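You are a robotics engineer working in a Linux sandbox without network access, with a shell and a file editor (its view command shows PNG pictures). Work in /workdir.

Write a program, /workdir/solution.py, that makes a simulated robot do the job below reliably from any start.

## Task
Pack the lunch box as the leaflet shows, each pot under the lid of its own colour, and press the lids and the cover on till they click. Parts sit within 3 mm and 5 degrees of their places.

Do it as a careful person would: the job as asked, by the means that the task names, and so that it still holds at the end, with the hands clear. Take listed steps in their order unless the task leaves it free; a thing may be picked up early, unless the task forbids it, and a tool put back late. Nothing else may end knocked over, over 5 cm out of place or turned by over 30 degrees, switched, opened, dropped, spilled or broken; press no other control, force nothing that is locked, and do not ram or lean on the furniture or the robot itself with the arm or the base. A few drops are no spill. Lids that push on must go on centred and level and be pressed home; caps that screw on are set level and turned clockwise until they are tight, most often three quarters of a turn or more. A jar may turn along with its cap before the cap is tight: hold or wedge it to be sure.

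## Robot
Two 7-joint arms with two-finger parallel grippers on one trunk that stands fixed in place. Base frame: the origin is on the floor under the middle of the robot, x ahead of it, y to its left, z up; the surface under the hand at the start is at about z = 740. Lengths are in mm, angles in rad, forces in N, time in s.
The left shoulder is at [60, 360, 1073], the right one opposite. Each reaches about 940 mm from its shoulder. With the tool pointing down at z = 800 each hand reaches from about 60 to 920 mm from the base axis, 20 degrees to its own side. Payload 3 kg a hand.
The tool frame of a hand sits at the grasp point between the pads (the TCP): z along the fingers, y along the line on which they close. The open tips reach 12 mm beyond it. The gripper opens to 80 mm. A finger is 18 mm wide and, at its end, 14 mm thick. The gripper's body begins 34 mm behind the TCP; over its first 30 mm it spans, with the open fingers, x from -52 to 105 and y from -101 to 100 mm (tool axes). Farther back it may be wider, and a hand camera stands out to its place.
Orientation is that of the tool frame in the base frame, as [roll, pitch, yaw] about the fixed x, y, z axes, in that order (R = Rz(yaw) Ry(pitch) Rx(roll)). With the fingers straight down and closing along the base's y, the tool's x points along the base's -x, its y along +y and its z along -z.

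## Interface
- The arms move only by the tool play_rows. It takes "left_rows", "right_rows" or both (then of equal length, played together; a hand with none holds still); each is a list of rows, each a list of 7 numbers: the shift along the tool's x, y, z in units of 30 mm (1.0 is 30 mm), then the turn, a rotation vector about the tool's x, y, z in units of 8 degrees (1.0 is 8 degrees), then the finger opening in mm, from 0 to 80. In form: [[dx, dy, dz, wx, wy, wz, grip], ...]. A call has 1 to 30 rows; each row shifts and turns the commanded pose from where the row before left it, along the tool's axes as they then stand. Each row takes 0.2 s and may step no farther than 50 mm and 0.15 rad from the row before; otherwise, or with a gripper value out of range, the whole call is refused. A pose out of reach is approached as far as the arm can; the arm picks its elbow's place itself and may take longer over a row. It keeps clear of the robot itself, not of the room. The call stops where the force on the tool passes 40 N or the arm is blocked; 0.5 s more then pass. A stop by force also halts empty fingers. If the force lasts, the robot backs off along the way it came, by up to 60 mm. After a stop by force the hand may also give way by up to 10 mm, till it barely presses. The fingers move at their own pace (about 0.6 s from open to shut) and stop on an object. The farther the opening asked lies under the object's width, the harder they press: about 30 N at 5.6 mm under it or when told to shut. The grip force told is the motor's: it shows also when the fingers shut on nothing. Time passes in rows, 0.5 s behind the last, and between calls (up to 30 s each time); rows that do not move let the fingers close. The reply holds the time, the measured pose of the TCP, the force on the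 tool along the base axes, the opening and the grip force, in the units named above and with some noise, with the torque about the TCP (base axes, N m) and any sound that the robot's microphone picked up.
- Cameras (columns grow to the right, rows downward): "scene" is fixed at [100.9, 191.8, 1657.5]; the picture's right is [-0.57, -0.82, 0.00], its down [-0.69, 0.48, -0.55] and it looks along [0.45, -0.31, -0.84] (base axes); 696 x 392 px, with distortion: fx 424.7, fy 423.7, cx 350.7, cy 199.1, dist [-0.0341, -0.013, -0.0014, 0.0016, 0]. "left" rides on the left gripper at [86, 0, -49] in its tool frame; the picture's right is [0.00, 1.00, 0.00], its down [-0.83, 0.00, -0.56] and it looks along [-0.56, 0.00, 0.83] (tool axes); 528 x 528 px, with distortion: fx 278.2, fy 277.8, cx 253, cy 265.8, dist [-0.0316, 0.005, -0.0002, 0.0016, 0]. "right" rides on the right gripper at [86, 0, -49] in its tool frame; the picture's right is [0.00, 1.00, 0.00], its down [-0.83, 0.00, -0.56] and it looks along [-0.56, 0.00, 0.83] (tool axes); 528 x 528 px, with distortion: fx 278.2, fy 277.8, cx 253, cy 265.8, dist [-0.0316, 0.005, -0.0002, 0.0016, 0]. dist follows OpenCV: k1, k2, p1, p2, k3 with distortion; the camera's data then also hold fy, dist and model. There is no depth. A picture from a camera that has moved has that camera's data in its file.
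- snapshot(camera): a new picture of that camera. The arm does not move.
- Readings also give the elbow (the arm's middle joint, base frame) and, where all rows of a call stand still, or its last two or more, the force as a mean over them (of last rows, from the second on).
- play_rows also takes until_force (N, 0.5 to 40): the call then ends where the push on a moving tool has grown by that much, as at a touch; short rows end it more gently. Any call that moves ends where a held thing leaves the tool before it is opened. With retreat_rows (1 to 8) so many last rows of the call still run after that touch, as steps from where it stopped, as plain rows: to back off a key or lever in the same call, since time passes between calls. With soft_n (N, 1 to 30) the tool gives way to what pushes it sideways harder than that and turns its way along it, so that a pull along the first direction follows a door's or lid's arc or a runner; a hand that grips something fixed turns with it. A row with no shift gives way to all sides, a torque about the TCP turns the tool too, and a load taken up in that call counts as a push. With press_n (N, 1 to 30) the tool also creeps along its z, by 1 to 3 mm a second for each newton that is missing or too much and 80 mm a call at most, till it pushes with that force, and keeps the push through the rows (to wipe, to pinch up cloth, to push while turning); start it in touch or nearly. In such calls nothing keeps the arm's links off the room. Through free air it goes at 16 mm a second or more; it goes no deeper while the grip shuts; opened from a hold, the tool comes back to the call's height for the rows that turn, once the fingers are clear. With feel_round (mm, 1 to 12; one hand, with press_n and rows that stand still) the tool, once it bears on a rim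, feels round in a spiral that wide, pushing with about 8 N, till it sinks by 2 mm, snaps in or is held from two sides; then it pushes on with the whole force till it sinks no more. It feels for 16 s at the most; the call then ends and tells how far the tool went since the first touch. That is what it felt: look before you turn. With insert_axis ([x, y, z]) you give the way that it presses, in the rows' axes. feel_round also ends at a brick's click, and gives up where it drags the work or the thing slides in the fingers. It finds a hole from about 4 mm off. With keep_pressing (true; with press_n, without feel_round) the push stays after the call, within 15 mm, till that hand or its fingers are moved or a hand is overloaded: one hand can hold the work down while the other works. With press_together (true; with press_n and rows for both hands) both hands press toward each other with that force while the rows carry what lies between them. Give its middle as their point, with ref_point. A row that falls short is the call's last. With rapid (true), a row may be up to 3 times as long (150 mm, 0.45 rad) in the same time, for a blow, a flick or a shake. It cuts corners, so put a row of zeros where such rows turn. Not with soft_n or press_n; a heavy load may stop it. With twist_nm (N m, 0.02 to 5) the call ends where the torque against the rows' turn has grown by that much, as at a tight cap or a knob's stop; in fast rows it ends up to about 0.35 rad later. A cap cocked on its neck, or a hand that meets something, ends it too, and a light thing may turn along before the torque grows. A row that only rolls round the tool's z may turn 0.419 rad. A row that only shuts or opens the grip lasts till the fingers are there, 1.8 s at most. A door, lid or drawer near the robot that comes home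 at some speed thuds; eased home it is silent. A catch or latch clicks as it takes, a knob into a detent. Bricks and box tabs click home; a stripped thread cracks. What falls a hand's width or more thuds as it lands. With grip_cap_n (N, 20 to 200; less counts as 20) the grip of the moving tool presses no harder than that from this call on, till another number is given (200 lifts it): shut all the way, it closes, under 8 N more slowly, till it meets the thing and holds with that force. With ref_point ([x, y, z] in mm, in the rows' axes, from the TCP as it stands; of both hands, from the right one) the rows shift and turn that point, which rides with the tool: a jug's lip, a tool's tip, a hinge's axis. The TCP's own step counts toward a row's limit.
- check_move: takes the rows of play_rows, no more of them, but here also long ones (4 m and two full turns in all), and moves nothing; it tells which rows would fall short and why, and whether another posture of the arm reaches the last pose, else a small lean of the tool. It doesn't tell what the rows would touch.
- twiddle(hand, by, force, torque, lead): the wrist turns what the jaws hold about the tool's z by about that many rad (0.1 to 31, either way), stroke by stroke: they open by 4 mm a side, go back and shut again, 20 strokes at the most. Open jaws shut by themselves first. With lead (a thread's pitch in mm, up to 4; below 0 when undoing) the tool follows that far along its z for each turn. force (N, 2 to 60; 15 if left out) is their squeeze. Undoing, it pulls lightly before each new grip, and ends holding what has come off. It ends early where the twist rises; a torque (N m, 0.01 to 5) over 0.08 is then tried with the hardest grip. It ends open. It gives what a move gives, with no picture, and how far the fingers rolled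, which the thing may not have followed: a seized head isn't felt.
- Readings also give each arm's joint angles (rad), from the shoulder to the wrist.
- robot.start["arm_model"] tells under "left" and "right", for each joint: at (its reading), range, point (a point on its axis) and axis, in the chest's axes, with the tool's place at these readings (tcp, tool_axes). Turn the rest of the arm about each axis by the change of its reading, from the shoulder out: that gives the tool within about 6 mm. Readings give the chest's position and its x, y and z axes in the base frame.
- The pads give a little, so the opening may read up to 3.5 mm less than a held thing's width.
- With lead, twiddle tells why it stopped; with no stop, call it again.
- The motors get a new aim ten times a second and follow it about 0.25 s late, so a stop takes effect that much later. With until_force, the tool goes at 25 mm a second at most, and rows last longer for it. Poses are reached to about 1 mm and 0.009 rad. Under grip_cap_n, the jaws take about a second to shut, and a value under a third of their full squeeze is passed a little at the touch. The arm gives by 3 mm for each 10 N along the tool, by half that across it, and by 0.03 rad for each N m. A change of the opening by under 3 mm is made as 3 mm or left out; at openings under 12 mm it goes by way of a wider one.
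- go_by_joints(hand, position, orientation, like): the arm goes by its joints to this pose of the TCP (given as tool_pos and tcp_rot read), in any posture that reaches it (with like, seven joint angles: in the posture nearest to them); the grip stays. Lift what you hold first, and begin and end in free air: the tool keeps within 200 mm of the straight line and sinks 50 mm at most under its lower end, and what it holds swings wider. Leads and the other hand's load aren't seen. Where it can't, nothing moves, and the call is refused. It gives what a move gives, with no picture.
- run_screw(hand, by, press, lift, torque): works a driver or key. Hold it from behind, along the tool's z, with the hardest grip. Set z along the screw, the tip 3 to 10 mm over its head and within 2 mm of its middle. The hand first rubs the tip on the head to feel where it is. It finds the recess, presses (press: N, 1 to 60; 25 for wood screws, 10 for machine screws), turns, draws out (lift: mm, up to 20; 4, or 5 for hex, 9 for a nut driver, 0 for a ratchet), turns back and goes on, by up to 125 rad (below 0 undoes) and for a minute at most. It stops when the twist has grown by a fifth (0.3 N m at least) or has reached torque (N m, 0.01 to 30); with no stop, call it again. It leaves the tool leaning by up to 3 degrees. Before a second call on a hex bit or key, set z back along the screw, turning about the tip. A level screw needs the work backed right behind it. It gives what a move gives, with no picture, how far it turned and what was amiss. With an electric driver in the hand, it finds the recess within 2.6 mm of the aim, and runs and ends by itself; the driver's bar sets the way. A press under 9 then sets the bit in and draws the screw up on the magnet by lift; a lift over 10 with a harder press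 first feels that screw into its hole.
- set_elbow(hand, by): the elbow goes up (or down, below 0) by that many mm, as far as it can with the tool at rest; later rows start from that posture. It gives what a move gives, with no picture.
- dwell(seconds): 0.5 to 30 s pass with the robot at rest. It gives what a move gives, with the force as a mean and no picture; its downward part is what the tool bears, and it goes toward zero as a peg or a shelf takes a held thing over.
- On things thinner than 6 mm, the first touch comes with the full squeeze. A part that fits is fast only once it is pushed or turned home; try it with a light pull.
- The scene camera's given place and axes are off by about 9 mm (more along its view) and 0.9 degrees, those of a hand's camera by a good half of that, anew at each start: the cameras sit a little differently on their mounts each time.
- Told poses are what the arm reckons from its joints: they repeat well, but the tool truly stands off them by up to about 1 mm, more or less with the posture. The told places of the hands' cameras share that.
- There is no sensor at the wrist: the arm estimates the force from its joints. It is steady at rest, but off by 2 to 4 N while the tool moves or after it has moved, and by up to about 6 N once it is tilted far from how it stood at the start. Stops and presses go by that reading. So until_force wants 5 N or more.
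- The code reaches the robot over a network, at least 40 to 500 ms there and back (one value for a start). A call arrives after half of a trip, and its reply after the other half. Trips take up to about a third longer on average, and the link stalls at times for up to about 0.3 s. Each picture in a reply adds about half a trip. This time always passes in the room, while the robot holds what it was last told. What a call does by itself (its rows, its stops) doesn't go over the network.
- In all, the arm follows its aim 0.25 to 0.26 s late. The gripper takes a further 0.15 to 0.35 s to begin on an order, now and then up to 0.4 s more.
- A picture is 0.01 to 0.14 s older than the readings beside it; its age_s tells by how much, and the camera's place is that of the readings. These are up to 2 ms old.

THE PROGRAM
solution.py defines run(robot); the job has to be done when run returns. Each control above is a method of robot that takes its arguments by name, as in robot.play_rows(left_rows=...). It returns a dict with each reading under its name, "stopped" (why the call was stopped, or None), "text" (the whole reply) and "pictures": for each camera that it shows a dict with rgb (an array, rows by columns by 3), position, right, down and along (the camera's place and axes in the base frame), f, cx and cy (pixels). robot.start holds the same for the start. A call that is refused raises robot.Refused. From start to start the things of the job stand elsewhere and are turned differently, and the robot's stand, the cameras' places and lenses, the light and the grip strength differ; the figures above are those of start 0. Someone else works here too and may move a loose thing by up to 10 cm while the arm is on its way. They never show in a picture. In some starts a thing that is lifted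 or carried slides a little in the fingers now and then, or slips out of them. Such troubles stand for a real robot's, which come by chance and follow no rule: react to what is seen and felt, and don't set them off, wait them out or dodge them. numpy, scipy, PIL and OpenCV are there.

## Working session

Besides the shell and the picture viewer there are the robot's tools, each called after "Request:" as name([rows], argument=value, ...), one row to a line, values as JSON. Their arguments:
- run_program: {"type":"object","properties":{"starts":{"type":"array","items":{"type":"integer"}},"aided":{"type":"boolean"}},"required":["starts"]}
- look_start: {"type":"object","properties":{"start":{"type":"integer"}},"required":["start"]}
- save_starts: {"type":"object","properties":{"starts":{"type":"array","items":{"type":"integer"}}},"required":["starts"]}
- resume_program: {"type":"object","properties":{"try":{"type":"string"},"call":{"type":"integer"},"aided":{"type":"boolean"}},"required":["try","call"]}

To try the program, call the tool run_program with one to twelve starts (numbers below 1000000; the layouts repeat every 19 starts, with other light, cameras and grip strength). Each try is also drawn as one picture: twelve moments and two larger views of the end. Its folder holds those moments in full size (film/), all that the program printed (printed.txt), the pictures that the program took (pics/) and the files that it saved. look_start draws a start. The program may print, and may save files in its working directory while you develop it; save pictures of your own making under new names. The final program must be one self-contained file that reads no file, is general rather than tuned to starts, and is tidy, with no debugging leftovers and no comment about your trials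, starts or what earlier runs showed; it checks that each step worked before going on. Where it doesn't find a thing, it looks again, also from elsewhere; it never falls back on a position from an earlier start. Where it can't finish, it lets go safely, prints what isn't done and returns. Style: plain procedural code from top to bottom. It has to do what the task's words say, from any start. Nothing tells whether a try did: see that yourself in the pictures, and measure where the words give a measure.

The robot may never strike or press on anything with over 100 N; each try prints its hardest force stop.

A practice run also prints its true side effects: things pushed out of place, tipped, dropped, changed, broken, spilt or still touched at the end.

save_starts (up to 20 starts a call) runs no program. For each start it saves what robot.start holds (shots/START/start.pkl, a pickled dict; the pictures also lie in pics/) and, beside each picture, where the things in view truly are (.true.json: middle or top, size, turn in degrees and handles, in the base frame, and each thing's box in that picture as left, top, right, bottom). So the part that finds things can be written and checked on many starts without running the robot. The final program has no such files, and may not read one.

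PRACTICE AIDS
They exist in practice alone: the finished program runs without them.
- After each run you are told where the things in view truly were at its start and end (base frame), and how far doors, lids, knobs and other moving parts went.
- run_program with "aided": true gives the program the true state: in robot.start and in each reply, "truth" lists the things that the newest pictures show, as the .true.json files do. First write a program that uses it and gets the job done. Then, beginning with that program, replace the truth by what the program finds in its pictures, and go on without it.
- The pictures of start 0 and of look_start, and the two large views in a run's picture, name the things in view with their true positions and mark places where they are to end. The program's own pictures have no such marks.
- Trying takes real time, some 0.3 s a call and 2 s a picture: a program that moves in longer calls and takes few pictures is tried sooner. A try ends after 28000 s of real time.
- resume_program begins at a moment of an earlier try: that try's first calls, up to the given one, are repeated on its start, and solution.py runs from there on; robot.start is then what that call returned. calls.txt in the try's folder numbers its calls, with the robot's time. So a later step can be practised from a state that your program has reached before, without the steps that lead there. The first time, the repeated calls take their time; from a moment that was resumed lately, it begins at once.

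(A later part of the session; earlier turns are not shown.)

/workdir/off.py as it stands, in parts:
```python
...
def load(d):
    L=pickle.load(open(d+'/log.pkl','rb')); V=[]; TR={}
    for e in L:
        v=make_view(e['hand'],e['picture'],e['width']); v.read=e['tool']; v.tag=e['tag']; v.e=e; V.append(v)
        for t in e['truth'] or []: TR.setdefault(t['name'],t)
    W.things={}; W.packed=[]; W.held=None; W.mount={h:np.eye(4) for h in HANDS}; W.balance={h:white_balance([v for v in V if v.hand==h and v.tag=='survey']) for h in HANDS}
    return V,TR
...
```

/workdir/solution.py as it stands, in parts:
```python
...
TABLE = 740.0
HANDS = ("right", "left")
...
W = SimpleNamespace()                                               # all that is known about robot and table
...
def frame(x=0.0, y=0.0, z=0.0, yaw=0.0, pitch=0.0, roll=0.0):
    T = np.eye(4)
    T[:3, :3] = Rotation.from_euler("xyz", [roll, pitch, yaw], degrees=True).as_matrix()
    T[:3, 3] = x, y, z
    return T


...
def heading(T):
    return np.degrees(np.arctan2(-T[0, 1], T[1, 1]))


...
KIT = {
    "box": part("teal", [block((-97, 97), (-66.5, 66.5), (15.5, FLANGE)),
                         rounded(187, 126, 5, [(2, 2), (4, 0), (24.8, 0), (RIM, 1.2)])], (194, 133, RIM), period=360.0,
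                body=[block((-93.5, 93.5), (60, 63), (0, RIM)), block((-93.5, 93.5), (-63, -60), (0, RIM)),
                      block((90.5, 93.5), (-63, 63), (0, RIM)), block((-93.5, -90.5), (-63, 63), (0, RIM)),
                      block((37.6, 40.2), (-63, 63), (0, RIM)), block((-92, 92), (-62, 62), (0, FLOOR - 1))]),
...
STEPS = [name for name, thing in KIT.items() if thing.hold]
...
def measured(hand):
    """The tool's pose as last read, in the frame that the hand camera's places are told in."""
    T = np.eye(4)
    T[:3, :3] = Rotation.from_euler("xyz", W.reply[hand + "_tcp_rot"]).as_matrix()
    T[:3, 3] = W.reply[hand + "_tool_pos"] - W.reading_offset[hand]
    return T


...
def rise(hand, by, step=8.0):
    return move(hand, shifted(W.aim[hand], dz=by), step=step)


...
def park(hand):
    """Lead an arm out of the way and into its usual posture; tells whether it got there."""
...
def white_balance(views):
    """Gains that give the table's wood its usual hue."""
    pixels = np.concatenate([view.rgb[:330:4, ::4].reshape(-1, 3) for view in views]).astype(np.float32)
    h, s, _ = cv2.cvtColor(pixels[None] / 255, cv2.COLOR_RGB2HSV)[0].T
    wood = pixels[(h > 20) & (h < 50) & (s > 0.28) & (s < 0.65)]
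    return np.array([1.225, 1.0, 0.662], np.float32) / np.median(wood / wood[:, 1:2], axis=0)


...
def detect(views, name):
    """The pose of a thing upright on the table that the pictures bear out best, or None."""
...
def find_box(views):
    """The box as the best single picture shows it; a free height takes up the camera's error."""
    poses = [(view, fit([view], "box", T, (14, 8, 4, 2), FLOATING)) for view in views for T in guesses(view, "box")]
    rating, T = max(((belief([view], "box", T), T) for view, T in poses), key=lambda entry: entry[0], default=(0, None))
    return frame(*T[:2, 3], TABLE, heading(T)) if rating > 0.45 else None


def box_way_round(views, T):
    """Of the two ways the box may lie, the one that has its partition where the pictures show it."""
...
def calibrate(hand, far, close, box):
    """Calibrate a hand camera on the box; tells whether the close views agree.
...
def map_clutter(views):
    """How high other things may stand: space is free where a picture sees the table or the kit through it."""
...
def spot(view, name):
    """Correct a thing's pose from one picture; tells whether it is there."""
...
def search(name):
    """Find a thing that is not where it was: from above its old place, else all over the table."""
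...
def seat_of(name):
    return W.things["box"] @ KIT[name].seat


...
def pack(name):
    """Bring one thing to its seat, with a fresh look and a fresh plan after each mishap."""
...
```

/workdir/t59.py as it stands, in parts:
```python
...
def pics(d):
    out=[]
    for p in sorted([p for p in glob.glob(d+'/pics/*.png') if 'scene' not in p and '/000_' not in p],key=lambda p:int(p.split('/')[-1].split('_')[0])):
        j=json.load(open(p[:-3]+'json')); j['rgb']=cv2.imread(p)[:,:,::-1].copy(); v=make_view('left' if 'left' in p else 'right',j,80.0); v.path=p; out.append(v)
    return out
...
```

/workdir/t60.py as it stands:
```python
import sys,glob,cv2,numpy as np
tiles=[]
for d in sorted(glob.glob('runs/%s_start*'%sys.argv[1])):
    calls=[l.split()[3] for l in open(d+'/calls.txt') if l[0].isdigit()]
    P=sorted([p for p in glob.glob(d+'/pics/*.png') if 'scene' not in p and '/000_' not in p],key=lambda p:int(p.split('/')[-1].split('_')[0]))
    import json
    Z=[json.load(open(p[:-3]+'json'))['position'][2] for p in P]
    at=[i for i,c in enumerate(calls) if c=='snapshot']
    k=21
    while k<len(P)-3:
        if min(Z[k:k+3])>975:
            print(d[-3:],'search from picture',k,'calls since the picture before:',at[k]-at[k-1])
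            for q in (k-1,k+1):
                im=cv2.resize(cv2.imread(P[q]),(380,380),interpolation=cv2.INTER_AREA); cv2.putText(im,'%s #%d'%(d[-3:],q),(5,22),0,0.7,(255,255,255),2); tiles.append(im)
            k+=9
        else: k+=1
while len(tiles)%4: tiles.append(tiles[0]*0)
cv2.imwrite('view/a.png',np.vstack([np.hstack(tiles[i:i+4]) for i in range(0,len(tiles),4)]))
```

View /workdir/view/c.png

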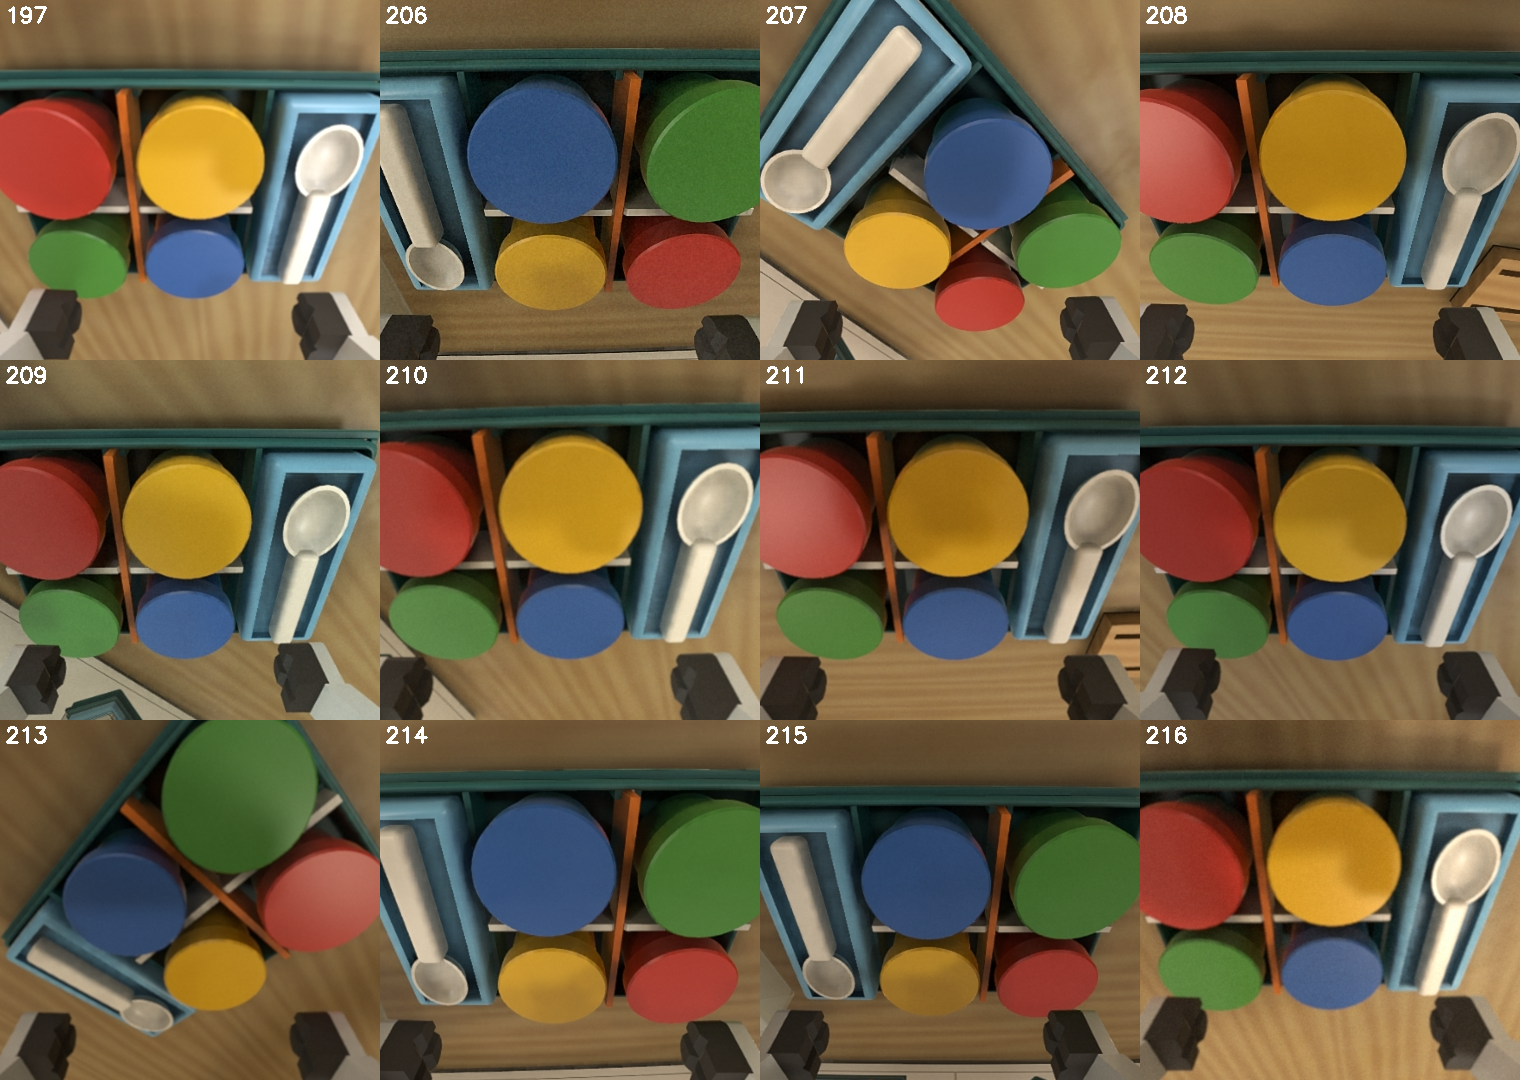

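View /workdir/view/a.png

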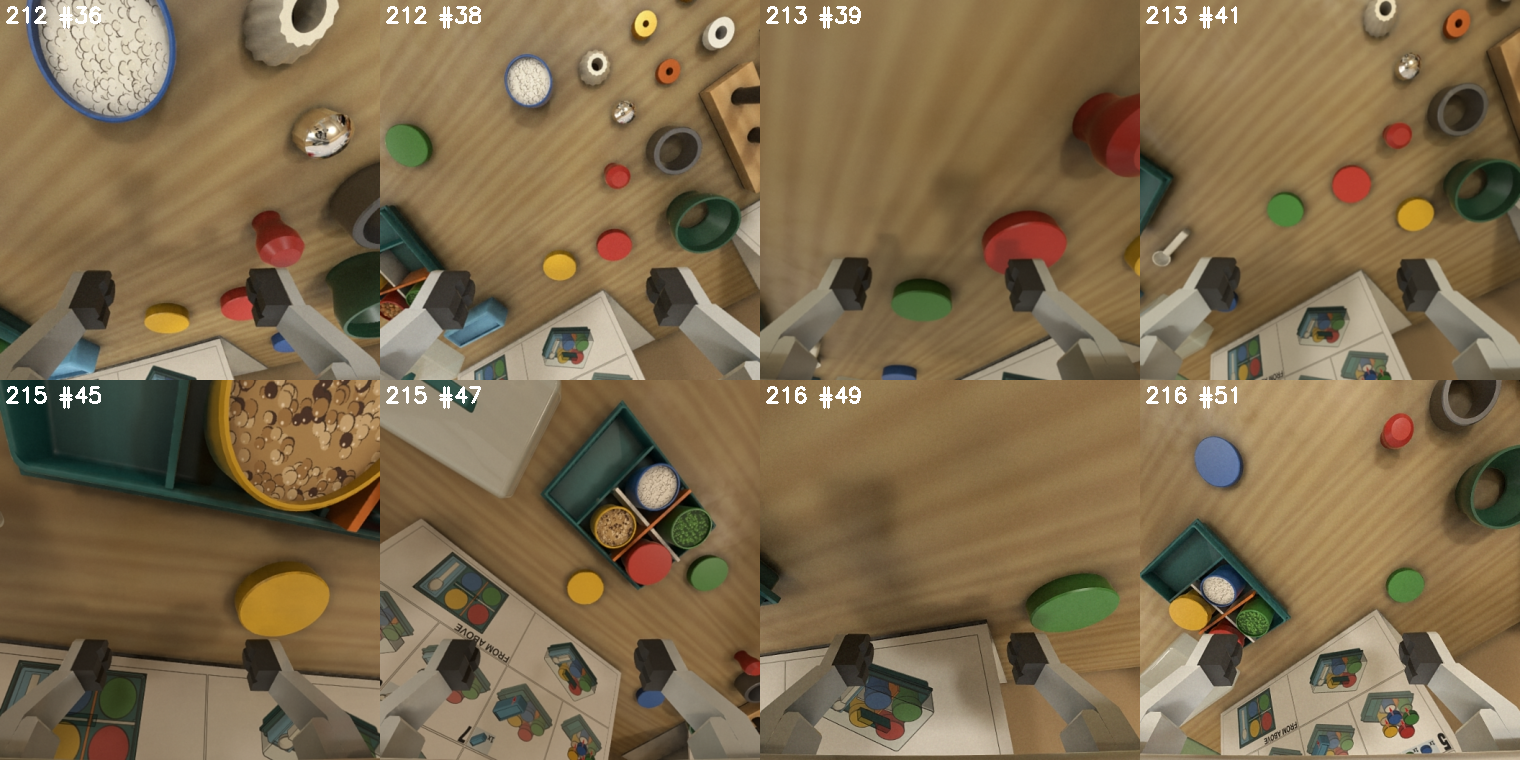

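```bash
cd /workdir && cat > t70.py <<'EOF'
from t59 import *
d='runs/039_start197'
V=pics(d); W.things={}; W.packed=[]; W.held=None; W.mount={h:np.eye(4) for h in HANDS}
far=V[:9]; close={'right':V[9:15],'left':V[15:21]}
W.balance={h:white_balance([v for v in far if v.hand==h]) for h in HANDS}
box=find_box(far); W.things['box']=box
assert all(calibrate(h,[v for v in far if v.hand==h],close[h],box) for h in HANDS)
W.things['box']=box_way_round(V[9:21],W.things['box'])
for name in sorted(STEPS, key=lambda name: KIT[name].colour == "white"):
    W.things[name]=detect(far,name)
dividers=[T for name,T in W.things.items() if KIT[name].rest]
W.things["rack"]=frame(*np.mean(dividers,axis=0)[:2,3],TABLE,heading(dividers[0]))
W.clutter=map_clutter(V[:21])
W.homes={'ice pack':W.things['ice pack']}
W.packed=STEPS[:10]
for n in W.packed+['ice pack']: W.things[n]=seat_of(n)
print(spot(V[71],'box'))
pickle.dump(vars(W),open('state197.pkl','wb'))
EOF
python3 t70.py; cp solution_final_v3.py solution.py; cat >> solution.py <<'EOF'


def run(robot):
    import pickle
    vars(W).update(pickle.load(open('/workdir/state197.pkl', 'rb')))
    W.robot, W.reply, W.hand, W.held, W.snapped, W.failed = robot, robot.start, "right", None, False, []
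    W.reading_offset = {hand: np.zeros(3) for hand in HANDS}
    W.aim = {hand: measured(hand) for hand in HANDS}
    W.grip = {"right": 0.0, "left": 60.8}
    rise(W.hand, 40)
    search("ice pack")
    for name in STEPS[10:]:
        pack(name)
        print(name, W.reply["t"], W.packed[-1])
    for hand in HANDS:
        park(hand)
EOF
```

```text
True
```

Request:
resume_program(try="039_start197", call=518)

```text
start 197: the program ran to its end; ended at 1063 s after 80 calls; force stops 0; side effects: none; picture: runs/042_start197/film.png
truly, at the start (base frame, mm): lunch box middle [694.0, -88.0, 753.0], turned 174.0 degrees; white divider middle [570.0, -330.0, 760.0], turned -75.0 degrees; orange divider middle [611.0, -320.0, 760.0], turned -75.0 degrees; red pot middle [545.0, -74.0, 761.0], turned 3.0 degrees; yellow pot middle [432.0, 122.0, 761.0], turned -50.0 degrees; green pot middle [613.0, 177.0, 761.0], turned 71.0 degrees; blue pot middle [403.0, -56.0, 761.0], turned 129.0 degrees; ice pack middle [590.0, -463.0, 757.0], turned -67.0 degrees; picnic spoon middle [479.0, -187.0, 746.0], turned -130.0 degrees; red lid middle [731.0, 72.0, 746.0], turned -157.0 degrees; yellow lid middle [850.0, 165.0, 746.0], turned 12.0 degrees; green lid middle [826.0, 62.0, 746.0], turned 55.0 degrees; blue lid middle [581.0, 59.0, 746.0], turned -43.0 degrees; lunch box cover middle [764.0, -304.0, 768.0], turned -90.0 degrees; slotted block middle [591.0, -325.0, 746.0], turned -75.0 degrees; crank grip middle [700.0, 233.0, 758.0], turned -90.0 degrees
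truly, at the end (base frame, mm): lunch box middle [696.0, -88.0, 753.0], turned 174.0 degrees; orange divider middle [722.0, -90.0, 760.0], turned -96.0 degrees; red pot middle [752.0, -124.0, 765.0], turned -29.0 degrees; yellow pot middle [685.0, -118.0, 765.0], turned -125.0 degrees; red lid middle [752.0, -124.0, 783.0], turned 124.0 degrees; yellow lid middle [685.0, -118.0, 783.0], turned -78.0 degrees; lunch box cover middle [696.0, -88.0, 787.0], turned 174.0 degrees; napkin middle [473.0, -649.0, 759.0], its own corners [[562.0, -609.0, 741.0], [558.0, -707.0, 744.0], [455.0, -742.0, 741.0], [416.0, -538.0, 743.0]], 25% lying open; thumb nut middle [580.0, 410.0, 746.0], turned -90.0 degrees; thumb nut middle [580.0, 352.0, 746.0], turned -90.0 degrees; bearing bush middle [637.0, 410.0, 749.0], turned -90.0 degrees; copper spacer middle [637.0, 352.0, 744.0], turned -90.0 degrees; grinding cone middle [580.0, 285.0, 753.0], turned -90.0 degrees; pillar middle [709.0, 400.0, 781.0], turned -90.0 degrees; mill case middle [740.0, 535.0, 825.0], turned -90.0 degrees; slotted block middle [591.0, -325.0, 746.0], turned -75.0 degrees
ice pack 978.9 ice pack
spoon 1014.3 spoon
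cover 1055.1 cover
```

```bash
cd /workdir && cp solution_final_v3.py solution.py && cmp solution.py runs/041_start206/solution.py && echo same
```

```text
same
```

Request:
run_program(starts=[217,218,219,220,221,222,223,224,225,226,227,228])

```text
start 217: the program ran to its end; ended at 806 s after 461 calls; force stops 0; side effects: none; picture: runs/043_start217/film.png
truly, at the start (base frame, mm): lunch box middle [568.0, -135.0, 753.0], turned 165.0 degrees; white divider middle [491.0, -364.0, 760.0], turned -101.0 degrees; orange divider middle [532.0, -372.0, 760.0], turned -101.0 degrees; red pot middle [568.0, 147.0, 761.0], turned -84.0 degrees; yellow pot middle [678.0, 6.0, 761.0], turned -124.0 degrees; green pot middle [478.0, 130.0, 761.0], turned 64.0 degrees; blue pot middle [679.0, 161.0, 761.0], turned -156.0 degrees; ice pack middle [752.0, -177.0, 757.0], turned 17.0 degrees; picnic spoon middle [606.0, -371.0, 746.0], turned -175.0 degrees; red lid middle [563.0, 22.0, 746.0], turned 162.0 degrees; yellow lid middle [767.0, -54.0, 746.0], turned 22.0 degrees; green lid middle [334.0, -19.0, 746.0], turned -177.0 degrees; blue lid middle [806.0, 159.0, 746.0], turned 38.0 degrees; lunch box cover middle [732.0, -358.0, 768.0], turned -90.0 degrees; crank grip middle [650.0, 233.0, 758.0], turned -90.0 degrees; dome nut middle [592.0, 285.0, 751.0], turned -90.0 degrees
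truly, at the end (base frame, mm): lunch box middle [570.0, -134.0, 753.0], turned 165.0 degrees; white divider middle [595.0, -142.0, 760.0], turned 165.0 degrees; orange divider middle [595.0, -142.0, 760.0], turned -105.0 degrees; red pot middle [620.0, -180.0, 765.0], turned 179.0 degrees; yellow pot middle [555.0, -163.0, 765.0], turned -175.0 degrees; green pot middle [634.0, -120.0, 765.0], turned 4.0 degrees; blue pot middle [571.0, -102.0, 765.0], turned -147.0 degrees; ice pack middle [507.0, -117.0, 761.0], turned -15.0 degrees; picnic spoon middle [507.0, -117.0, 779.0], turned 164.0 degrees; red lid middle [620.0, -180.0, 783.0], turned 116.0 degrees; yellow lid middle [555.0, -163.0, 783.0], turned 26.0 degrees; green lid middle [634.0, -120.0, 783.0], turned 85.0 degrees; blue lid middle [571.0, -102.0, 783.0], turned 39.0 degrees; lunch box cover middle [570.0, -134.0, 787.0], turned 165.0 degrees; napkin middle [423.0, -649.0, 759.0], its own corners [[512.0, -609.0, 741.0], [508.0, -707.0, 744.0], [405.0, -742.0, 741.0], [366.0, -538.0, 743.0]], 25% lying open; thumb nut middle [530.0, 410.0, 746.0], turned -90.0 degrees

start 218: the program ran to its end; ended at 1343 s after 635 calls; force stops 0; side effects: none; picture: runs/043_start218/film.png
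truly, at the start (base frame, mm): lunch box middle [662.0, -89.0, 753.0], turned 8.0 degrees; white divider middle [439.0, -267.0, 760.0], turned -80.0 degrees; orange divider middle [481.0, -260.0, 760.0], turned -80.0 degrees; red pot middle [557.0, 164.0, 761.0], turned -53.0 degrees; yellow pot middle [453.0, -56.0, 761.0], turned 150.0 degrees; green pot middle [672.0, 77.0, 761.0], turned 24.0 degrees; blue pot middle [897.0, 203.0, 761.0], turned -173.0 degrees; ice pack middle [464.0, -137.0, 757.0], turned 91.0 degrees; picnic spoon middle [395.0, -417.0, 746.0], turned -4.0 degrees; red lid middle [760.0, 118.0, 746.0], turned -108.0 degrees; yellow lid middle [768.0, 216.0, 746.0], turned 15.0 degrees; green lid middle [342.0, -62.0, 746.0], turned 65.0 degrees; blue lid middle [572.0, 73.0, 746.0], turned 170.0 degrees; lunch box cover middle [683.0, -350.0, 768.0], turned -167.0 degrees; crank grip middle [650.0, 283.0, 758.0], turned -90.0 degrees; dome nut middle [592.0, 335.0, 751.0], turned -90.0 degrees
truly, at the end (base frame, mm): lunch box middle [663.0, -90.0, 753.0], turned 8.0 degrees; white divider middle [637.0, -93.0, 760.0], turned -172.0 degrees; orange divider middle [637.0, -94.0, 760.0], turned -82.0 degrees; yellow pot middle [665.0, -57.0, 765.0], turned 111.0 degrees; green pot middle [609.0, -130.0, 765.0], turned -4.0 degrees; blue pot middle [673.0, -120.0, 765.0], turned 108.0 degrees; ice pack middle [727.0, -81.0, 761.0], turned -172.0 degrees; picnic spoon middle [728.0, -79.0, 779.0], turned 8.0 degrees; red lid middle [600.0, -67.0, 783.0], turned 166.0 degrees; yellow lid middle [665.0, -57.0, 783.0], turned 69.0 degrees; blue lid middle [673.0, -120.0, 783.0], turned 126.0 degrees; lunch box cover middle [663.0, -90.0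, 787.0], turned -172.0 degrees; napkin middle [423.0, -599.0, 759.0], its own corners [[512.0, -559.0, 741.0], [508.0, -657.0, 744.0], [405.0, -692.0, 741.0], [366.0, -488.0, 743.0]], 25% lying open; thumb nut middle [530.0, 460.0, 746.0], turned -90.0 degrees; thumb nut middle [530.0, 402.0, 746.0], turned -90.0 degrees; bearing bush middle [587.0, 460.0, 749.0], turned -90.0 degrees

start 219: the program ran to its end; ended at 818 s after 456 calls; force stops 0; side effects: none; picture: runs/043_start219/film.png
truly, at the start (base frame, mm): lunch box middle [677.0, -212.0, 753.0], turned -8.0 degrees; white divider middle [513.0, -430.0, 760.0], turned -81.0 degrees; orange divider middle [554.0, -423.0, 760.0], turned -81.0 degrees; red pot middle [536.0, 21.0, 761.0], turned 91.0 degrees; yellow pot middle [342.0, 55.0, 761.0], turned -135.0 degrees; green pot middle [443.0, 19.0, 761.0], turned 97.0 degrees; blue pot middle [718.0, 34.0, 761.0], turned -147.0 degrees; ice pack middle [394.0, -442.0, 757.0], turned 24.0 degrees; picnic spoon middle [456.0, -288.0, 746.0], turned -136.0 degrees; red lid middle [472.0, -133.0, 746.0], turned -25.0 degrees; yellow lid middle [732.0, 135.0, 746.0], turned 73.0 degrees; green lid middle [589.0, -65.0, 746.0], turned 62.0 degrees; blue lid middle [856.0, 82.0, 746.0], turned 135.0 degrees; lunch box cover middle [699.0, -465.0, 768.0], turned -117.0 degrees; grinding cone middle [530.0, 235.0, 753.0], turned -90.0 degrees; dome nut middle [592.0, 235.0, 751.0], turned -90.0 degrees
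truly, at the end (base frame, mm): lunch box middle [678.0, -212.0, 753.0], turned -8.0 degrees; white divider middle [652.0, -208.0, 760.0], turned 172.0 degrees; orange divider middle [651.0, -208.0, 760.0], turned -98.0 degrees; yellow pot middle [690.0, -182.0, 765.0], turned 158.0 degrees; green pot middle [614.0, -235.0, 765.0], turned 45.0 degrees; blue pot middle [679.0, -244.0, 765.0], turned 170.0 degrees; ice pack middle [742.0, -223.0, 761.0], turned -8.0 degrees; picnic spoon middle [743.0, -222.0, 779.0], turned -8.0 degrees; red lid middle [622.0, -173.0, 783.0], turned -62.0 degrees; yellow lid middle [690.0, -182.0, 783.0], turned 37.0 degrees; green lid middle [614.0, -235.0, 783.0], turned 25.0 degrees; blue lid middle [679.0, -244.0, 783.0], turned 55.0 degrees; lunch box cover middle [678.0, -212.0, 787.0], turned 172.0 degrees; napkin middle [423.0, -699.0, 759.0], its own corners [[512.0, -659.0, 741.0], [508.0, -757.0, 744.0], [405.0, -792.0, 741.0], [366.0, -588.0, 743.0]], 25% lying open; slotted block middle [533.0, -426.0, 746.0], turned -81.0 degrees; mill case middle [690.0, 485.0, 825.0], turned -90.0 degrees

start 220: the program ran to its end; ended at 801 s after 440 calls; force stops 0; side effects: none; picture: runs/043_start220/film.png
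truly, at the start (base frame, mm): lunch box middle [630.0, -80.0, 753.0], turned -90.0 degrees; white divider middle [495.0, -285.0, 760.0], turned -104.0 degrees; orange divider middle [535.0, -295.0, 760.0], turned -104.0 degrees; red pot middle [371.0, -142.0, 761.0], turned 49.0 degrees; yellow pot middle [459.0, -21.0, 761.0], turned -13.0 degrees; green pot middle [465.0, -107.0, 761.0], turned -142.0 degrees; blue pot middle [633.0, 80.0, 761.0], turned 127.0 degrees; ice pack middle [613.0, -273.0, 757.0], turned 9.0 degrees; picnic spoon middle [526.0, -414.0, 746.0], turned 104.0 degrees; red lid middle [798.0, 230.0, 746.0], turned -142.0 degrees; yellow lid middle [589.0, 200.0, 746.0], turned -25.0 degrees; green lid middle [757.0, -68.0, 746.0], turned 43.0 degrees; blue lid middle [350.0, 179.0, 746.0], turned 55.0 degrees; lunch box cover middle [732.0, -308.0, 768.0], turned -90.0 degrees; grinding cone middle [530.0, 335.0, 753.0], turned -90.0 degrees; dome nut middle [592.0, 335.0, 751.0], turned -90.0 degrees
truly, at the end (base frame, mm): lunch box middle [631.0, -80.0, 753.0], turned -90.0 degrees; white divider middle [631.0, -54.0, 760.0], turned -90.0 degrees; orange divider middle [631.0, -53.0, 760.0], turned 180.0 degrees; red pot middle [662.0, -20.0, 765.0], turned 11.0 degrees; yellow pot middle [662.0, -87.0, 765.0], turned -51.0 degrees; green pot middle [599.0, -21.0, 765.0], turned -169.0 degrees; blue pot middle [599.0, -86.0, 765.0], turned 84.0 degrees; ice pack middle [630.0, -145.0, 761.0], turned -90.0 degrees; picnic spoon middle [631.0, -147.0, 779.0], turned -90.0 degrees; red lid middle [662.0, -20.0, 783.0], turned 82.0 degrees; yellow lid middle [662.0, -87.0, 783.0], turned 8.0 degrees; green lid middle [599.0, -21.0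, 783.0], turned 77.0 degrees; blue lid middle [599.0, -86.0, 783.0], turned -13.0 degrees; lunch box cover middle [631.0, -80.0, 787.0], turned -90.0 degrees; napkin middle [423.0, -599.0, 759.0], its own corners [[512.0, -559.0, 741.0], [508.0, -657.0, 744.0], [405.0, -692.0, 741.0], [366.0, -488.0, 743.0]], 25% lying open; thumb nut middle [530.0, 460.0, 746.0], turned -90.0 degrees

start 221: the program ran to its end; ended at 794 s after 468 calls; force stops 0; side effects: none; picture: runs/043_start221/film.png
truly, at the start (base frame, mm): lunch box middle [614.0, -50.0, 753.0], turned -83.0 degrees; white divider middle [505.0, -277.0, 760.0], turned -90.0 degrees; orange divider middle [547.0, -277.0, 760.0], turned -90.0 degrees; red pot middle [446.0, 9.0, 761.0], turned -24.0 degrees; yellow pot middle [394.0, 94.0, 761.0], turned 56.0 degrees; green pot middle [453.0, -144.0, 761.0], turned -7.0 degrees; blue pot middle [555.0, 147.0, 761.0], turned 97.0 degrees; ice pack middle [623.0, -302.0, 757.0], turned -1.0 degrees; picnic spoon middle [589.0, -435.0, 746.0], turned 18.0 degrees; red lid middle [894.0, 192.0, 746.0], turned 5.0 degrees; yellow lid middle [756.0, -3.0, 746.0], turned 135.0 degrees; green lid middle [679.0, 135.0, 746.0], turned 6.0 degrees; blue lid middle [765.0, 121.0, 746.0], turned 100.0 degrees; lunch box cover middle [734.0, -304.0, 768.0], turned -90.0 degrees; crank grip middle [650.0, 283.0, 758.0], turned -90.0 degrees; dome nut middle [592.0, 335.0, 751.0], turned -90.0 degrees
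truly, at the end (base frame, mm): lunch box middle [615.0, -50.0, 753.0], turned -83.0 degrees; white divider middle [612.0, -23.0, 760.0], turned -83.0 degrees; orange divider middle [612.0, -23.0, 760.0], turned -173.0 degrees; yellow pot middle [646.0, -51.0, 765.0], turned 3.0 degrees; green pot middle [577.0, 6.0, 765.0], turned -24.0 degrees; blue pot middle [584.0, -59.0, 765.0], turned 58.0 degrees; ice pack middle [623.0, -114.0, 761.0], turned 97.0 degrees; picnic spoon middle [623.0, -114.0, 779.0], turned -83.0 degrees; red lid middle [639.0, 14.0, 783.0], turned 13.0 degrees; yellow lid middle [646.0, -51.0, 783.0], turned 161.0 degrees; green lid middle [577.0, 6.0, 783.0], turned 118.0 degrees; blue lid middle [584.0, -59.0, 783.0], turned 32.0 degrees; lunch box cover middle [615.0, -50.0, 787.0], turned -83.0 degrees; napkin middle [423.0, -599.0, 759.0], its own corners [[512.0, -559.0, 741.0], [508.0, -657.0, 744.0], [405.0, -692.0, 741.0], [366.0, -488.0, 743.0]], 25% lying open; thumb nut middle [530.0, 460.0, 746.0], turned -90.0 degrees; thumb nut middle [530.0, 402.0, 746.0], turned -90.0 degrees

start 222: the program ran to its end; ended at 839 s after 434 calls; force stops 0; side effects: none; picture: runs/043_start222/film.png
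truly, at the start (base frame, mm): lunch box middle [684.0, -193.0, 753.0], turned 5.0 degrees; white divider middle [544.0, -405.0, 760.0], turned -75.0 degrees; orange divider middle [584.0, -395.0, 760.0], turned -75.0 degrees; red pot middle [817.0, 55.0, 761.0], turned -71.0 degrees; yellow pot middle [435.0, -16.0, 761.0], turned 95.0 degrees; green pot middle [474.0, -219.0, 761.0], turned 112.0 degrees; blue pot middle [482.0, -119.0, 761.0], turned 121.0 degrees; ice pack middle [388.0, -221.0, 757.0], turned 167.0 degrees; picnic spoon middle [556.0, -525.0, 746.0], turned -74.0 degrees; red lid middle [692.0, 110.0, 746.0], turned -66.0 degrees; yellow lid middle [800.0, -58.0, 746.0], turned 1.0 degrees; green lid middle [501.0, 128.0, 746.0], turned -27.0 degrees; blue lid middle [600.0, 4.0, 746.0], turned 166.0 degrees; lunch box cover middle [757.0, -391.0, 768.0], turned -94.0 degrees; grinding cone middle [580.0, 235.0, 753.0], turned -90.0 degrees; thumb nut middle [580.0, 302.0, 746.0], turned -90.0 degrees
truly, at the end (base frame, mm): lunch box middle [685.0, -193.0, 753.0], turned 5.0 degrees; white divider middle [659.0, -195.0, 760.0], turned -175.0 degrees; orange divider middle [659.0, -195.0, 760.0], turned -85.0 degrees; red pot middle [623.0, -167.0, 765.0], turned -152.0 degrees; yellow pot middle [688.0, -163.0, 765.0], turned 52.0 degrees; green pot middle [628.0, -230.0, 765.0], turned 147.0 degrees; blue pot middle [694.0, -224.0, 765.0], turned 92.0 degrees; ice pack middle [750.0, -189.0, 761.0], turned -175.0 degrees; picnic spoon middle [750.0, -189.0, 779.0], turned 5.0 degrees; red lid middle [623.0, -167.0, 783.0], turned -133.0 degrees; yellow lid middle [688.0, -163.0, 783.0], turned 52.0 degrees; green lid middle [628.0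, -230.0, 783.0], turned -67.0 degrees; blue lid middle [694.0, -224.0, 783.0], turned 131.0 degrees; lunch box cover middle [685.0, -193.0, 787.0], turned -175.0 degrees; napkin middle [473.0, -699.0, 759.0], its own corners [[562.0, -659.0, 741.0], [558.0, -757.0, 744.0], [455.0, -792.0, 741.0], [416.0, -588.0, 743.0]], 25% lying open; slotted block middle [564.0, -400.0, 746.0], turned -75.0 degrees

start 223: the program ran to its end; ended at 982 s after 526 calls; force stops 0; side effects: none; picture: runs/043_start223/film.png
truly, at the start (base frame, mm): lunch box middle [612.0, -124.0, 753.0], turned 18.0 degrees; white divider middle [560.0, -357.0, 760.0], turned -80.0 degrees; orange divider middle [601.0, -349.0, 760.0], turned -80.0 degrees; red pot middle [719.0, 69.0, 761.0], turned -94.0 degrees; yellow pot middle [634.0, 115.0, 761.0], turned -41.0 degrees; green pot middle [522.0, 16.0, 761.0], turned -169.0 degrees; blue pot middle [640.0, 203.0, 761.0], turned -52.0 degrees; ice pack middle [723.0, -303.0, 757.0], turned -1.0 degrees; picnic spoon middle [691.0, -429.0, 746.0], turned -12.0 degrees; red lid middle [803.0, 125.0, 746.0], turned 176.0 degrees; yellow lid middle [844.0, -56.0, 746.0], turned -123.0 degrees; green lid middle [839.0, 28.0, 746.0], turned 179.0 degrees; blue lid middle [794.0, -155.0, 746.0], turned -36.0 degrees; lunch box cover middle [832.0, -358.0, 768.0], turned -90.0 degrees; slotted block middle [580.0, -353.0, 746.0], turned -80.0 degrees; grinding cone middle [630.0, 285.0, 753.0], turned -90.0 degrees
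truly, at the end (base frame, mm): lunch box middle [613.0, -124.0, 753.0], turned 18.0 degrees; orange divider middle [587.0, -132.0, 760.0], turned -72.0 degrees; green pot middle [565.0, -171.0, 765.0], turned 163.0 degrees; blue pot middle [628.0, -152.0, 765.0], turned -114.0 degrees; ice pack middle [674.0, -104.0, 761.0], turned 18.0 degrees; picnic spoon middle [674.0, -105.0, 779.0], turned 18.0 degrees; green lid middle [565.0, -171.0, 783.0], turned 99.0 degrees; blue lid middle [628.0, -152.0, 783.0], turned -38.0 degrees; lunch box cover middle [613.0, -124.0, 787.0], turned -162.0 degrees; napkin middle [523.0, -649.0, 759.0], its own corners [[612.0, -609.0, 741.0], [608.0, -707.0, 744.0], [505.0, -742.0, 741.0], [466.0, -538.0, 743.0]], 25% lying open; thumb nut middle [630.0, 410.0, 746.0], turned -90.0 degrees; slotted block middle [580.0, -353.0, 746.0], turned -80.0 degrees; thumb nut middle [630.0, 352.0, 746.0], turned -90.0 degrees; bearing bush middle [687.0, 410.0, 749.0], turned -90.0 degrees

start 224: the program ran to its end; ended at 970 s after 524 calls; force stops 0; side effects: none; picture: runs/043_start224/film.png
truly, at the start (base frame, mm): lunch box middle [630.0, -230.0, 753.0], turned -90.0 degrees; white divider middle [462.0, -412.0, 760.0], turned -112.0 degrees; orange divider middle [501.0, -428.0, 760.0], turned -112.0 degrees; red pot middle [661.0, 21.0, 761.0], turned 78.0 degrees; yellow pot middle [330.0, -68.0, 761.0], turned -107.0 degrees; green pot middle [761.0, 34.0, 761.0], turned -53.0 degrees; blue pot middle [492.0, -242.0, 761.0], turned -165.0 degrees; ice pack middle [622.0, -466.0, 757.0], turned -2.0 degrees; picnic spoon middle [535.0, -593.0, 746.0], turned -178.0 degrees; red lid middle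 [465.0, 52.0, 746.0], turned -49.0 degrees; yellow lid middle [749.0, -291.0, 746.0], turned -72.0 degrees; green lid middle [772.0, -187.0, 746.0], turned 61.0 degrees; blue lid middle [572.0, 53.0, 746.0], turned -55.0 degrees; lunch box cover middle [736.0, -451.0, 768.0], turned -86.0 degrees; slotted block middle [481.0, -420.0, 746.0], turned -112.0 degrees; crank grip middle [650.0, 133.0, 758.0], turned -90.0 degrees
truly, at the end (base frame, mm): lunch box middle [631.0, -230.0, 753.0], turned -90.0 degrees; white divider middle [631.0, -203.0, 760.0], turned -90.0 degrees; orange divider middle [631.0, -203.0, 760.0], turned 180.0 degrees; red pot middle [662.0, -170.0, 765.0], turned 48.0 degrees; yellow pot middle [662.0, -236.0, 765.0], turned -154.0 degrees; green pot middle [600.0, -169.0, 765.0], turned -26.0 degrees; blue pot middle [600.0, -236.0, 765.0], turned 179.0 degrees; ice pack middle [631.0, -295.0, 761.0], turned -89.0 degrees; picnic spoon middle [631.0, -294.0, 779.0], turned -90.0 degrees; red lid middle [662.0, -170.0, 783.0], turned -100.0 degrees; yellow lid middle [662.0, -236.0, 783.0], turned 12.0 degrees; green lid middle [600.0, -169.0, 783.0], turned 100.0 degrees; blue lid middle [600.0, -236.0, 783.0], turned -99.0 degrees; lunch box cover middle [631.0, -230.0, 787.0], turned -90.0 degrees; napkin middle [423.0, -749.0, 759.0], its own corners [[512.0, -709.0, 741.0], [508.0, -807.0, 744.0], [405.0, -842.0, 741.0], [366.0, -638.0, 743.0]], 25% lying open; slotted block middle [481.0, -420.0, 746.0], turned -112.0 degrees

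start 225: the program ran to its end; ended at 926 s after 519 calls; force stops 0; side effects: none; picture: runs/043_start225/film.png
truly, at the start (base frame, mm): lunch box middle [630.0, -230.0, 753.0], turned -90.0 degrees; white divider middle [487.0, -438.0, 760.0], turned -86.0 degrees; orange divider middle [529.0, -435.0, 760.0], turned -86.0 degrees; red pot middle [372.0, -148.0, 761.0], turned 153.0 degrees; yellow pot middle [640.0, -47.0, 761.0], turned 26.0 degrees; green pot middle [465.0, -277.0, 761.0], turned -11.0 degrees; blue pot middle [480.0, -167.0, 761.0], turned 46.0 degrees; ice pack middle [612.0, -454.0, 757.0], turned 7.0 degrees; picnic spoon middle [395.0, -576.0, 746.0], turned -70.0 degrees; red lid middle [699.0, 60.0, 746.0], turned -33.0 degrees; yellow lid middle [750.0, -267.0, 746.0], turned -163.0 degrees; green lid middle [533.0, 9.0, 746.0], turned -167.0 degrees; blue lid middle [812.0, 46.0, 746.0], turned -57.0 degrees; lunch box cover middle [732.0, -458.0, 768.0], turned -90.0 degrees; grinding cone middle [530.0, 185.0, 753.0], turned -90.0 degrees; dome nut middle [592.0, 185.0, 751.0], turned -90.0 degrees
truly, at the end (base frame, mm): lunch box middle [631.0, -230.0, 753.0], turned -90.0 degrees; white divider middle [631.0, -203.0, 760.0], turned -90.0 degrees; orange divider middle [631.0, -203.0, 760.0], turned 180.0 degrees; red pot middle [662.0, -170.0, 765.0], turned 125.0 degrees; yellow pot middle [662.0, -236.0, 765.0], turned -4.0 degrees; green pot middle [600.0, -170.0, 765.0], turned -18.0 degrees; blue pot middle [599.0, -236.0, 765.0], turned 17.0 degrees; ice pack middle [631.0, -295.0, 761.0], turned -90.0 degrees; picnic spoon middle [631.0, -295.0, 779.0], turned -90.0 degrees;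 red lid middle [662.0, -170.0, 783.0], turned -77.0 degrees; yellow lid middle [662.0, -236.0, 783.0], turned -125.0 degrees; green lid middle [600.0, -170.0, 783.0], turned 148.0 degrees; blue lid middle [599.0, -236.0, 783.0], turned -146.0 degrees; lunch box cover middle [631.0, -230.0, 787.0], turned -90.0 degrees; napkin middle [423.0, -749.0, 759.0], its own corners [[512.0, -709.0, 741.0], [508.0, -807.0, 744.0], [405.0, -842.0, 741.0], [366.0, -638.0, 743.0]], 25% lying open; slotted block middle [508.0, -437.0, 746.0], turned -86.0 degrees

start 226: the program ran to its end; ended at 864 s after 476 calls; force stops 0; side effects: none; picture: runs/043_start226/film.png
truly, at the start (base frame, mm): lunch box middle [686.0, -180.0, 753.0], turned -76.0 degrees; white divider middle [477.0, -362.0, 760.0], turned -87.0 degrees; orange divider middle [519.0, -359.0, 760.0], turned -87.0 degrees; red pot middle [428.0, -117.0, 761.0], turned -77.0 degrees; yellow pot middle [517.0, -123.0, 761.0], turned 179.0 degrees; green pot middle [532.0, 94.0, 761.0], turned -95.0 degrees; blue pot middle [459.0, 10.0, 761.0], turned 124.0 degrees; ice pack middle [604.0, -375.0, 757.0], turned -2.0 degrees; picnic spoon middle [495.0, -490.0, 746.0], turned 79.0 degrees; red lid middle [573.0, 2.0, 746.0], turned 13.0 degrees; yellow lid middle [733.0, -12.0, 746.0], turned -81.0 degrees; green lid middle [489.0, -230.0, 746.0], turned -139.0 degrees; blue lid middle [656.0, 94.0, 746.0], turned 62.0 degrees; lunch box cover middle [737.0, -409.0, 768.0], turned -84.0 degrees; crank grip middle [650.0, 183.0, 758.0], turned -90.0 degrees; dome nut middle [592.0, 235.0, 751.0], turned -90.0 degrees
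truly, at the end (base frame, mm): lunch box middle [687.0, -180.0, 753.0], turned -76.0 degrees; white divider middle [681.0, -154.0, 760.0], turned -76.0 degrees; orange divider middle [681.0, -154.0, 760.0], turned -166.0 degrees; red pot middle [702.0, -116.0, 765.0], turned -72.0 degrees; yellow pot middle [718.0, -179.0, 765.0], turned 163.0 degrees; green pot middle [642.0, -130.0, 765.0], turned -125.0 degrees; blue pot middle [658.0, -194.0, 765.0], turned 89.0 degrees; ice pack middle [487.0, -9.0, 757.0], turned 180.0 degrees; picnic spoon middle [495.0, -490.0, 746.0], turned 79.0 degrees; red lid middle [702.0, -116.0, 783.0], turned -12.0 degrees; yellow lid middle [718.0, -179.0, 783.0], turned -99.0 degrees; green lid middle [642.0, -130.0, 783.0], turned -139.0 degrees; blue lid middle [658.0, -194.0, 783.0], turned 44.0 degrees; lunch box cover middle [737.0, -409.0, 768.0], turned -84.0 degrees; napkin middle [423.0, -699.0, 759.0], its own corners [[512.0, -659.0, 741.0], [508.0, -757.0, 744.0], [405.0, -792.0, 741.0], [366.0, -588.0, 743.0]], 25% lying open; slotted block middle [498.0, -360.0, 746.0], turned -87.0 degrees
Stopped: the ice pack did not go into its place.  Not packed: ice pack, spoon, cover

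start 227: the program ran to its end; ended at 903 s after 509 calls; force stops 0; side effects: none; picture: runs/043_start227/film.png
truly, at the start (base frame, mm): lunch box middle [661.0, -173.0, 753.0], turned -84.0 degrees; white divider middle [552.0, -366.0, 760.0], turned -96.0 degrees; orange divider middle [594.0, -371.0, 760.0], turned -96.0 degrees; red pot middle [615.0, -21.0, 761.0], turned 148.0 degrees; yellow pot middle [450.0, 48.0, 761.0], turned 17.0 degrees; green pot middle [798.0, 91.0, 761.0], turned 173.0 degrees; blue pot middle [465.0, -73.0, 761.0], turned 38.0 degrees; ice pack middle [480.0, -206.0, 757.0], turned 14.0 degrees; picnic spoon middle [446.0, -446.0, 746.0], turned 82.0 degrees; red lid middle [719.0, 5.0, 746.0], turned 12.0 degrees; yellow lid middle [790.0, -230.0, 746.0], turned -69.0 degrees; green lid middle [899.0, 140.0, 746.0], turned 58.0 degrees; blue lid middle [544.0, 160.0, 746.0], turned -47.0 degrees; lunch box cover middle [740.0, -409.0, 768.0], turned -104.0 degrees; slotted block middle [573.0, -369.0, 746.0], turned -96.0 degrees; grinding cone middle [580.0, 235.0, 753.0], turned -90.0 degrees
truly, at the end (base frame, mm): lunch box middle [662.0, -173.0, 753.0], turned -85.0 degrees; white divider middle [659.0, -146.0, 760.0], turned -85.0 degrees; orange divider middle [660.0, -146.0, 760.0], turned -175.0 degrees; red pot middle [687.0, -111.0, 765.0], turned 115.0 degrees; yellow pot middle [693.0, -178.0, 765.0], turned -19.0 degrees; blue pot middle [631.0, -183.0, 765.0], turned 2.0 degrees; ice pack middle [668.0, -238.0, 761.0], turned -85.0 degrees; picnic spoon middle [668.0, -238.0, 779.0], turned -84.0 degrees; red lid middle [687.0, -111.0, 783.0], turned -7.0 degrees; yellow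 lid middle [693.0, -178.0, 783.0], turned -62.0 degrees; green lid middle [625.0, -118.0, 783.0], turned 138.0 degrees; blue lid middle [631.0, -183.0, 783.0], turned -90.0 degrees; lunch box cover middle [662.0, -173.0, 787.0], turned -85.0 degrees; napkin middle [473.0, -699.0, 759.0], its own corners [[562.0, -659.0, 741.0], [558.0, -757.0, 744.0], [455.0, -792.0, 741.0], [416.0, -588.0, 743.0]], 25% lying open; slotted block middle [573.0, -369.0, 746.0], turned -96.0 degrees; mill case middle [740.0, 485.0, 825.0], turned -90.0 degrees

start 228: the program ran to its end; ended at 1213 s after 641 calls; force stops 0; side effects: none; picture: runs/043_start228/film.png
truly, at the start (base frame, mm): lunch box middle [697.0, -232.0, 753.0], turned 141.0 degrees; white divider middle [535.0, -443.0, 760.0], turned -88.0 degrees; orange divider middle [577.0, -441.0, 760.0], turned -88.0 degrees; red pot middle [384.0, -26.0, 761.0], turned 131.0 degrees; yellow pot middle [732.0, 50.0, 761.0], turned -23.0 degrees; green pot middle [359.0, -182.0, 761.0], turned 39.0 degrees; blue pot middle [525.0, -192.0, 761.0], turned 1.0 degrees; ice pack middle [426.0, -282.0, 757.0], turned 63.0 degrees; picnic spoon middle [589.0, -551.0, 746.0], turned -93.0 degrees; red lid middle [553.0, 69.0, 746.0], turned -36.0 degrees; yellow lid middle [526.0, -83.0, 746.0], turned -23.0 degrees; green lid middle [672.0, -72.0, 746.0], turned -96.0 degrees; blue lid middle [818.0, 42.0, 746.0], turned -61.0 degrees; lunch box cover middle [730.0, -470.0, 768.0], turned -89.0 degrees; slotted block middle [556.0, -442.0, 746.0], turned -88.0 degrees; crank grip middle [650.0, 133.0, 758.0], turned -90.0 degrees
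truly, at the end (base frame, mm): lunch box middle [698.0, -232.0, 753.0], turned 141.0 degrees; white divider middle [719.0, -249.0, 760.0], turned 141.0 degrees; orange divider middle [718.0, -249.0, 760.0], turned -129.0 degrees; red pot middle [724.0, -294.0, 765.0], turned 135.0 degrees; yellow pot middle [673.0, -252.0, 765.0], turned -64.0 degrees; green pot middle [763.0, -245.0, 765.0], turned -32.0 degrees; ice pack middle [647.0, -190.0, 761.0], turned 141.0 degrees; picnic spoon middle [647.0, -190.0, 779.0], turned 140.0 degrees; red lid middle [724.0, -294.0, 783.0], turned -120.0 degrees; yellow lid middle [673.0, -252.0, 783.0], turned -5.0 degrees; green lid middle [763.0, -245.0, 783.0], turned -160.0 degrees; blue lid middle [712.0, -203.0, 783.0], turned -91.0 degrees; lunch box cover middle [698.0, -232.0, 787.0], turned -39.0 degrees; napkin middle [423.0, -749.0, 759.0], its own corners [[512.0, -709.0, 741.0], [508.0, -807.0, 744.0], [405.0, -842.0, 741.0], [366.0, -638.0, 743.0]], 25% lying open; slotted block middle [556.0, -442.0, 746.0], turned -88.0 degrees; thumb nut middle [530.0, 310.0, 746.0], turned -90.0 degrees
```

```bash
cd /workdir && ls runs/043_start226/pics | wc -l; python3 t60.py 043; cp view/a.png view/c.png; grep -c . runs/043_start226/calls.txt; python3 - <<'EOF'
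import glob
d='runs/043_start226'
at=[int(l.split()[0]) for l in open(d+'/calls.txt') if l[0].isdigit() and l.split()[3]=='snapshot']
print(len(at),at)
EOF
```

```text
136
217 search from picture 62 calls since the picture before: 3
218 search from picture 31 calls since the picture before: 10
218 search from picture 41 calls since the picture before: 9
218 search from picture 51 calls since the picture before: 9
218 search from picture 61 calls since the picture before: 9
218 search from picture 84 calls since the picture before: 13
219 search from picture 44 calls since the picture before: 3
223 search from picture 43 calls since the picture before: 3
224 search from picture 28 calls since the picture before: 3
225 search from picture 67 calls since the picture before: 11
228 search from picture 22 calls since the picture before: 15
228 search from picture 42 calls since the picture before: 12
228 search from picture 52 calls since the picture before: 3
476
65 [5, 7, 9, 11, 16, 18, 20, 22, 24, 27, 31, 35, 37, 40, 43, 49, 52, 55, 57, 60, 63, 69, 79, 89, 92, 102, 113, 116, 124, 134, 137, 145, 155, 158, 166, 178, 181, 191, 204, 207, 216, 234, 237, 246, 262, 265, 273, 289, 292, 302, 320, 323, 332, 342, 351, 360, 370, 387, 398, 419, 427, 439, 449, 457, 469]
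```

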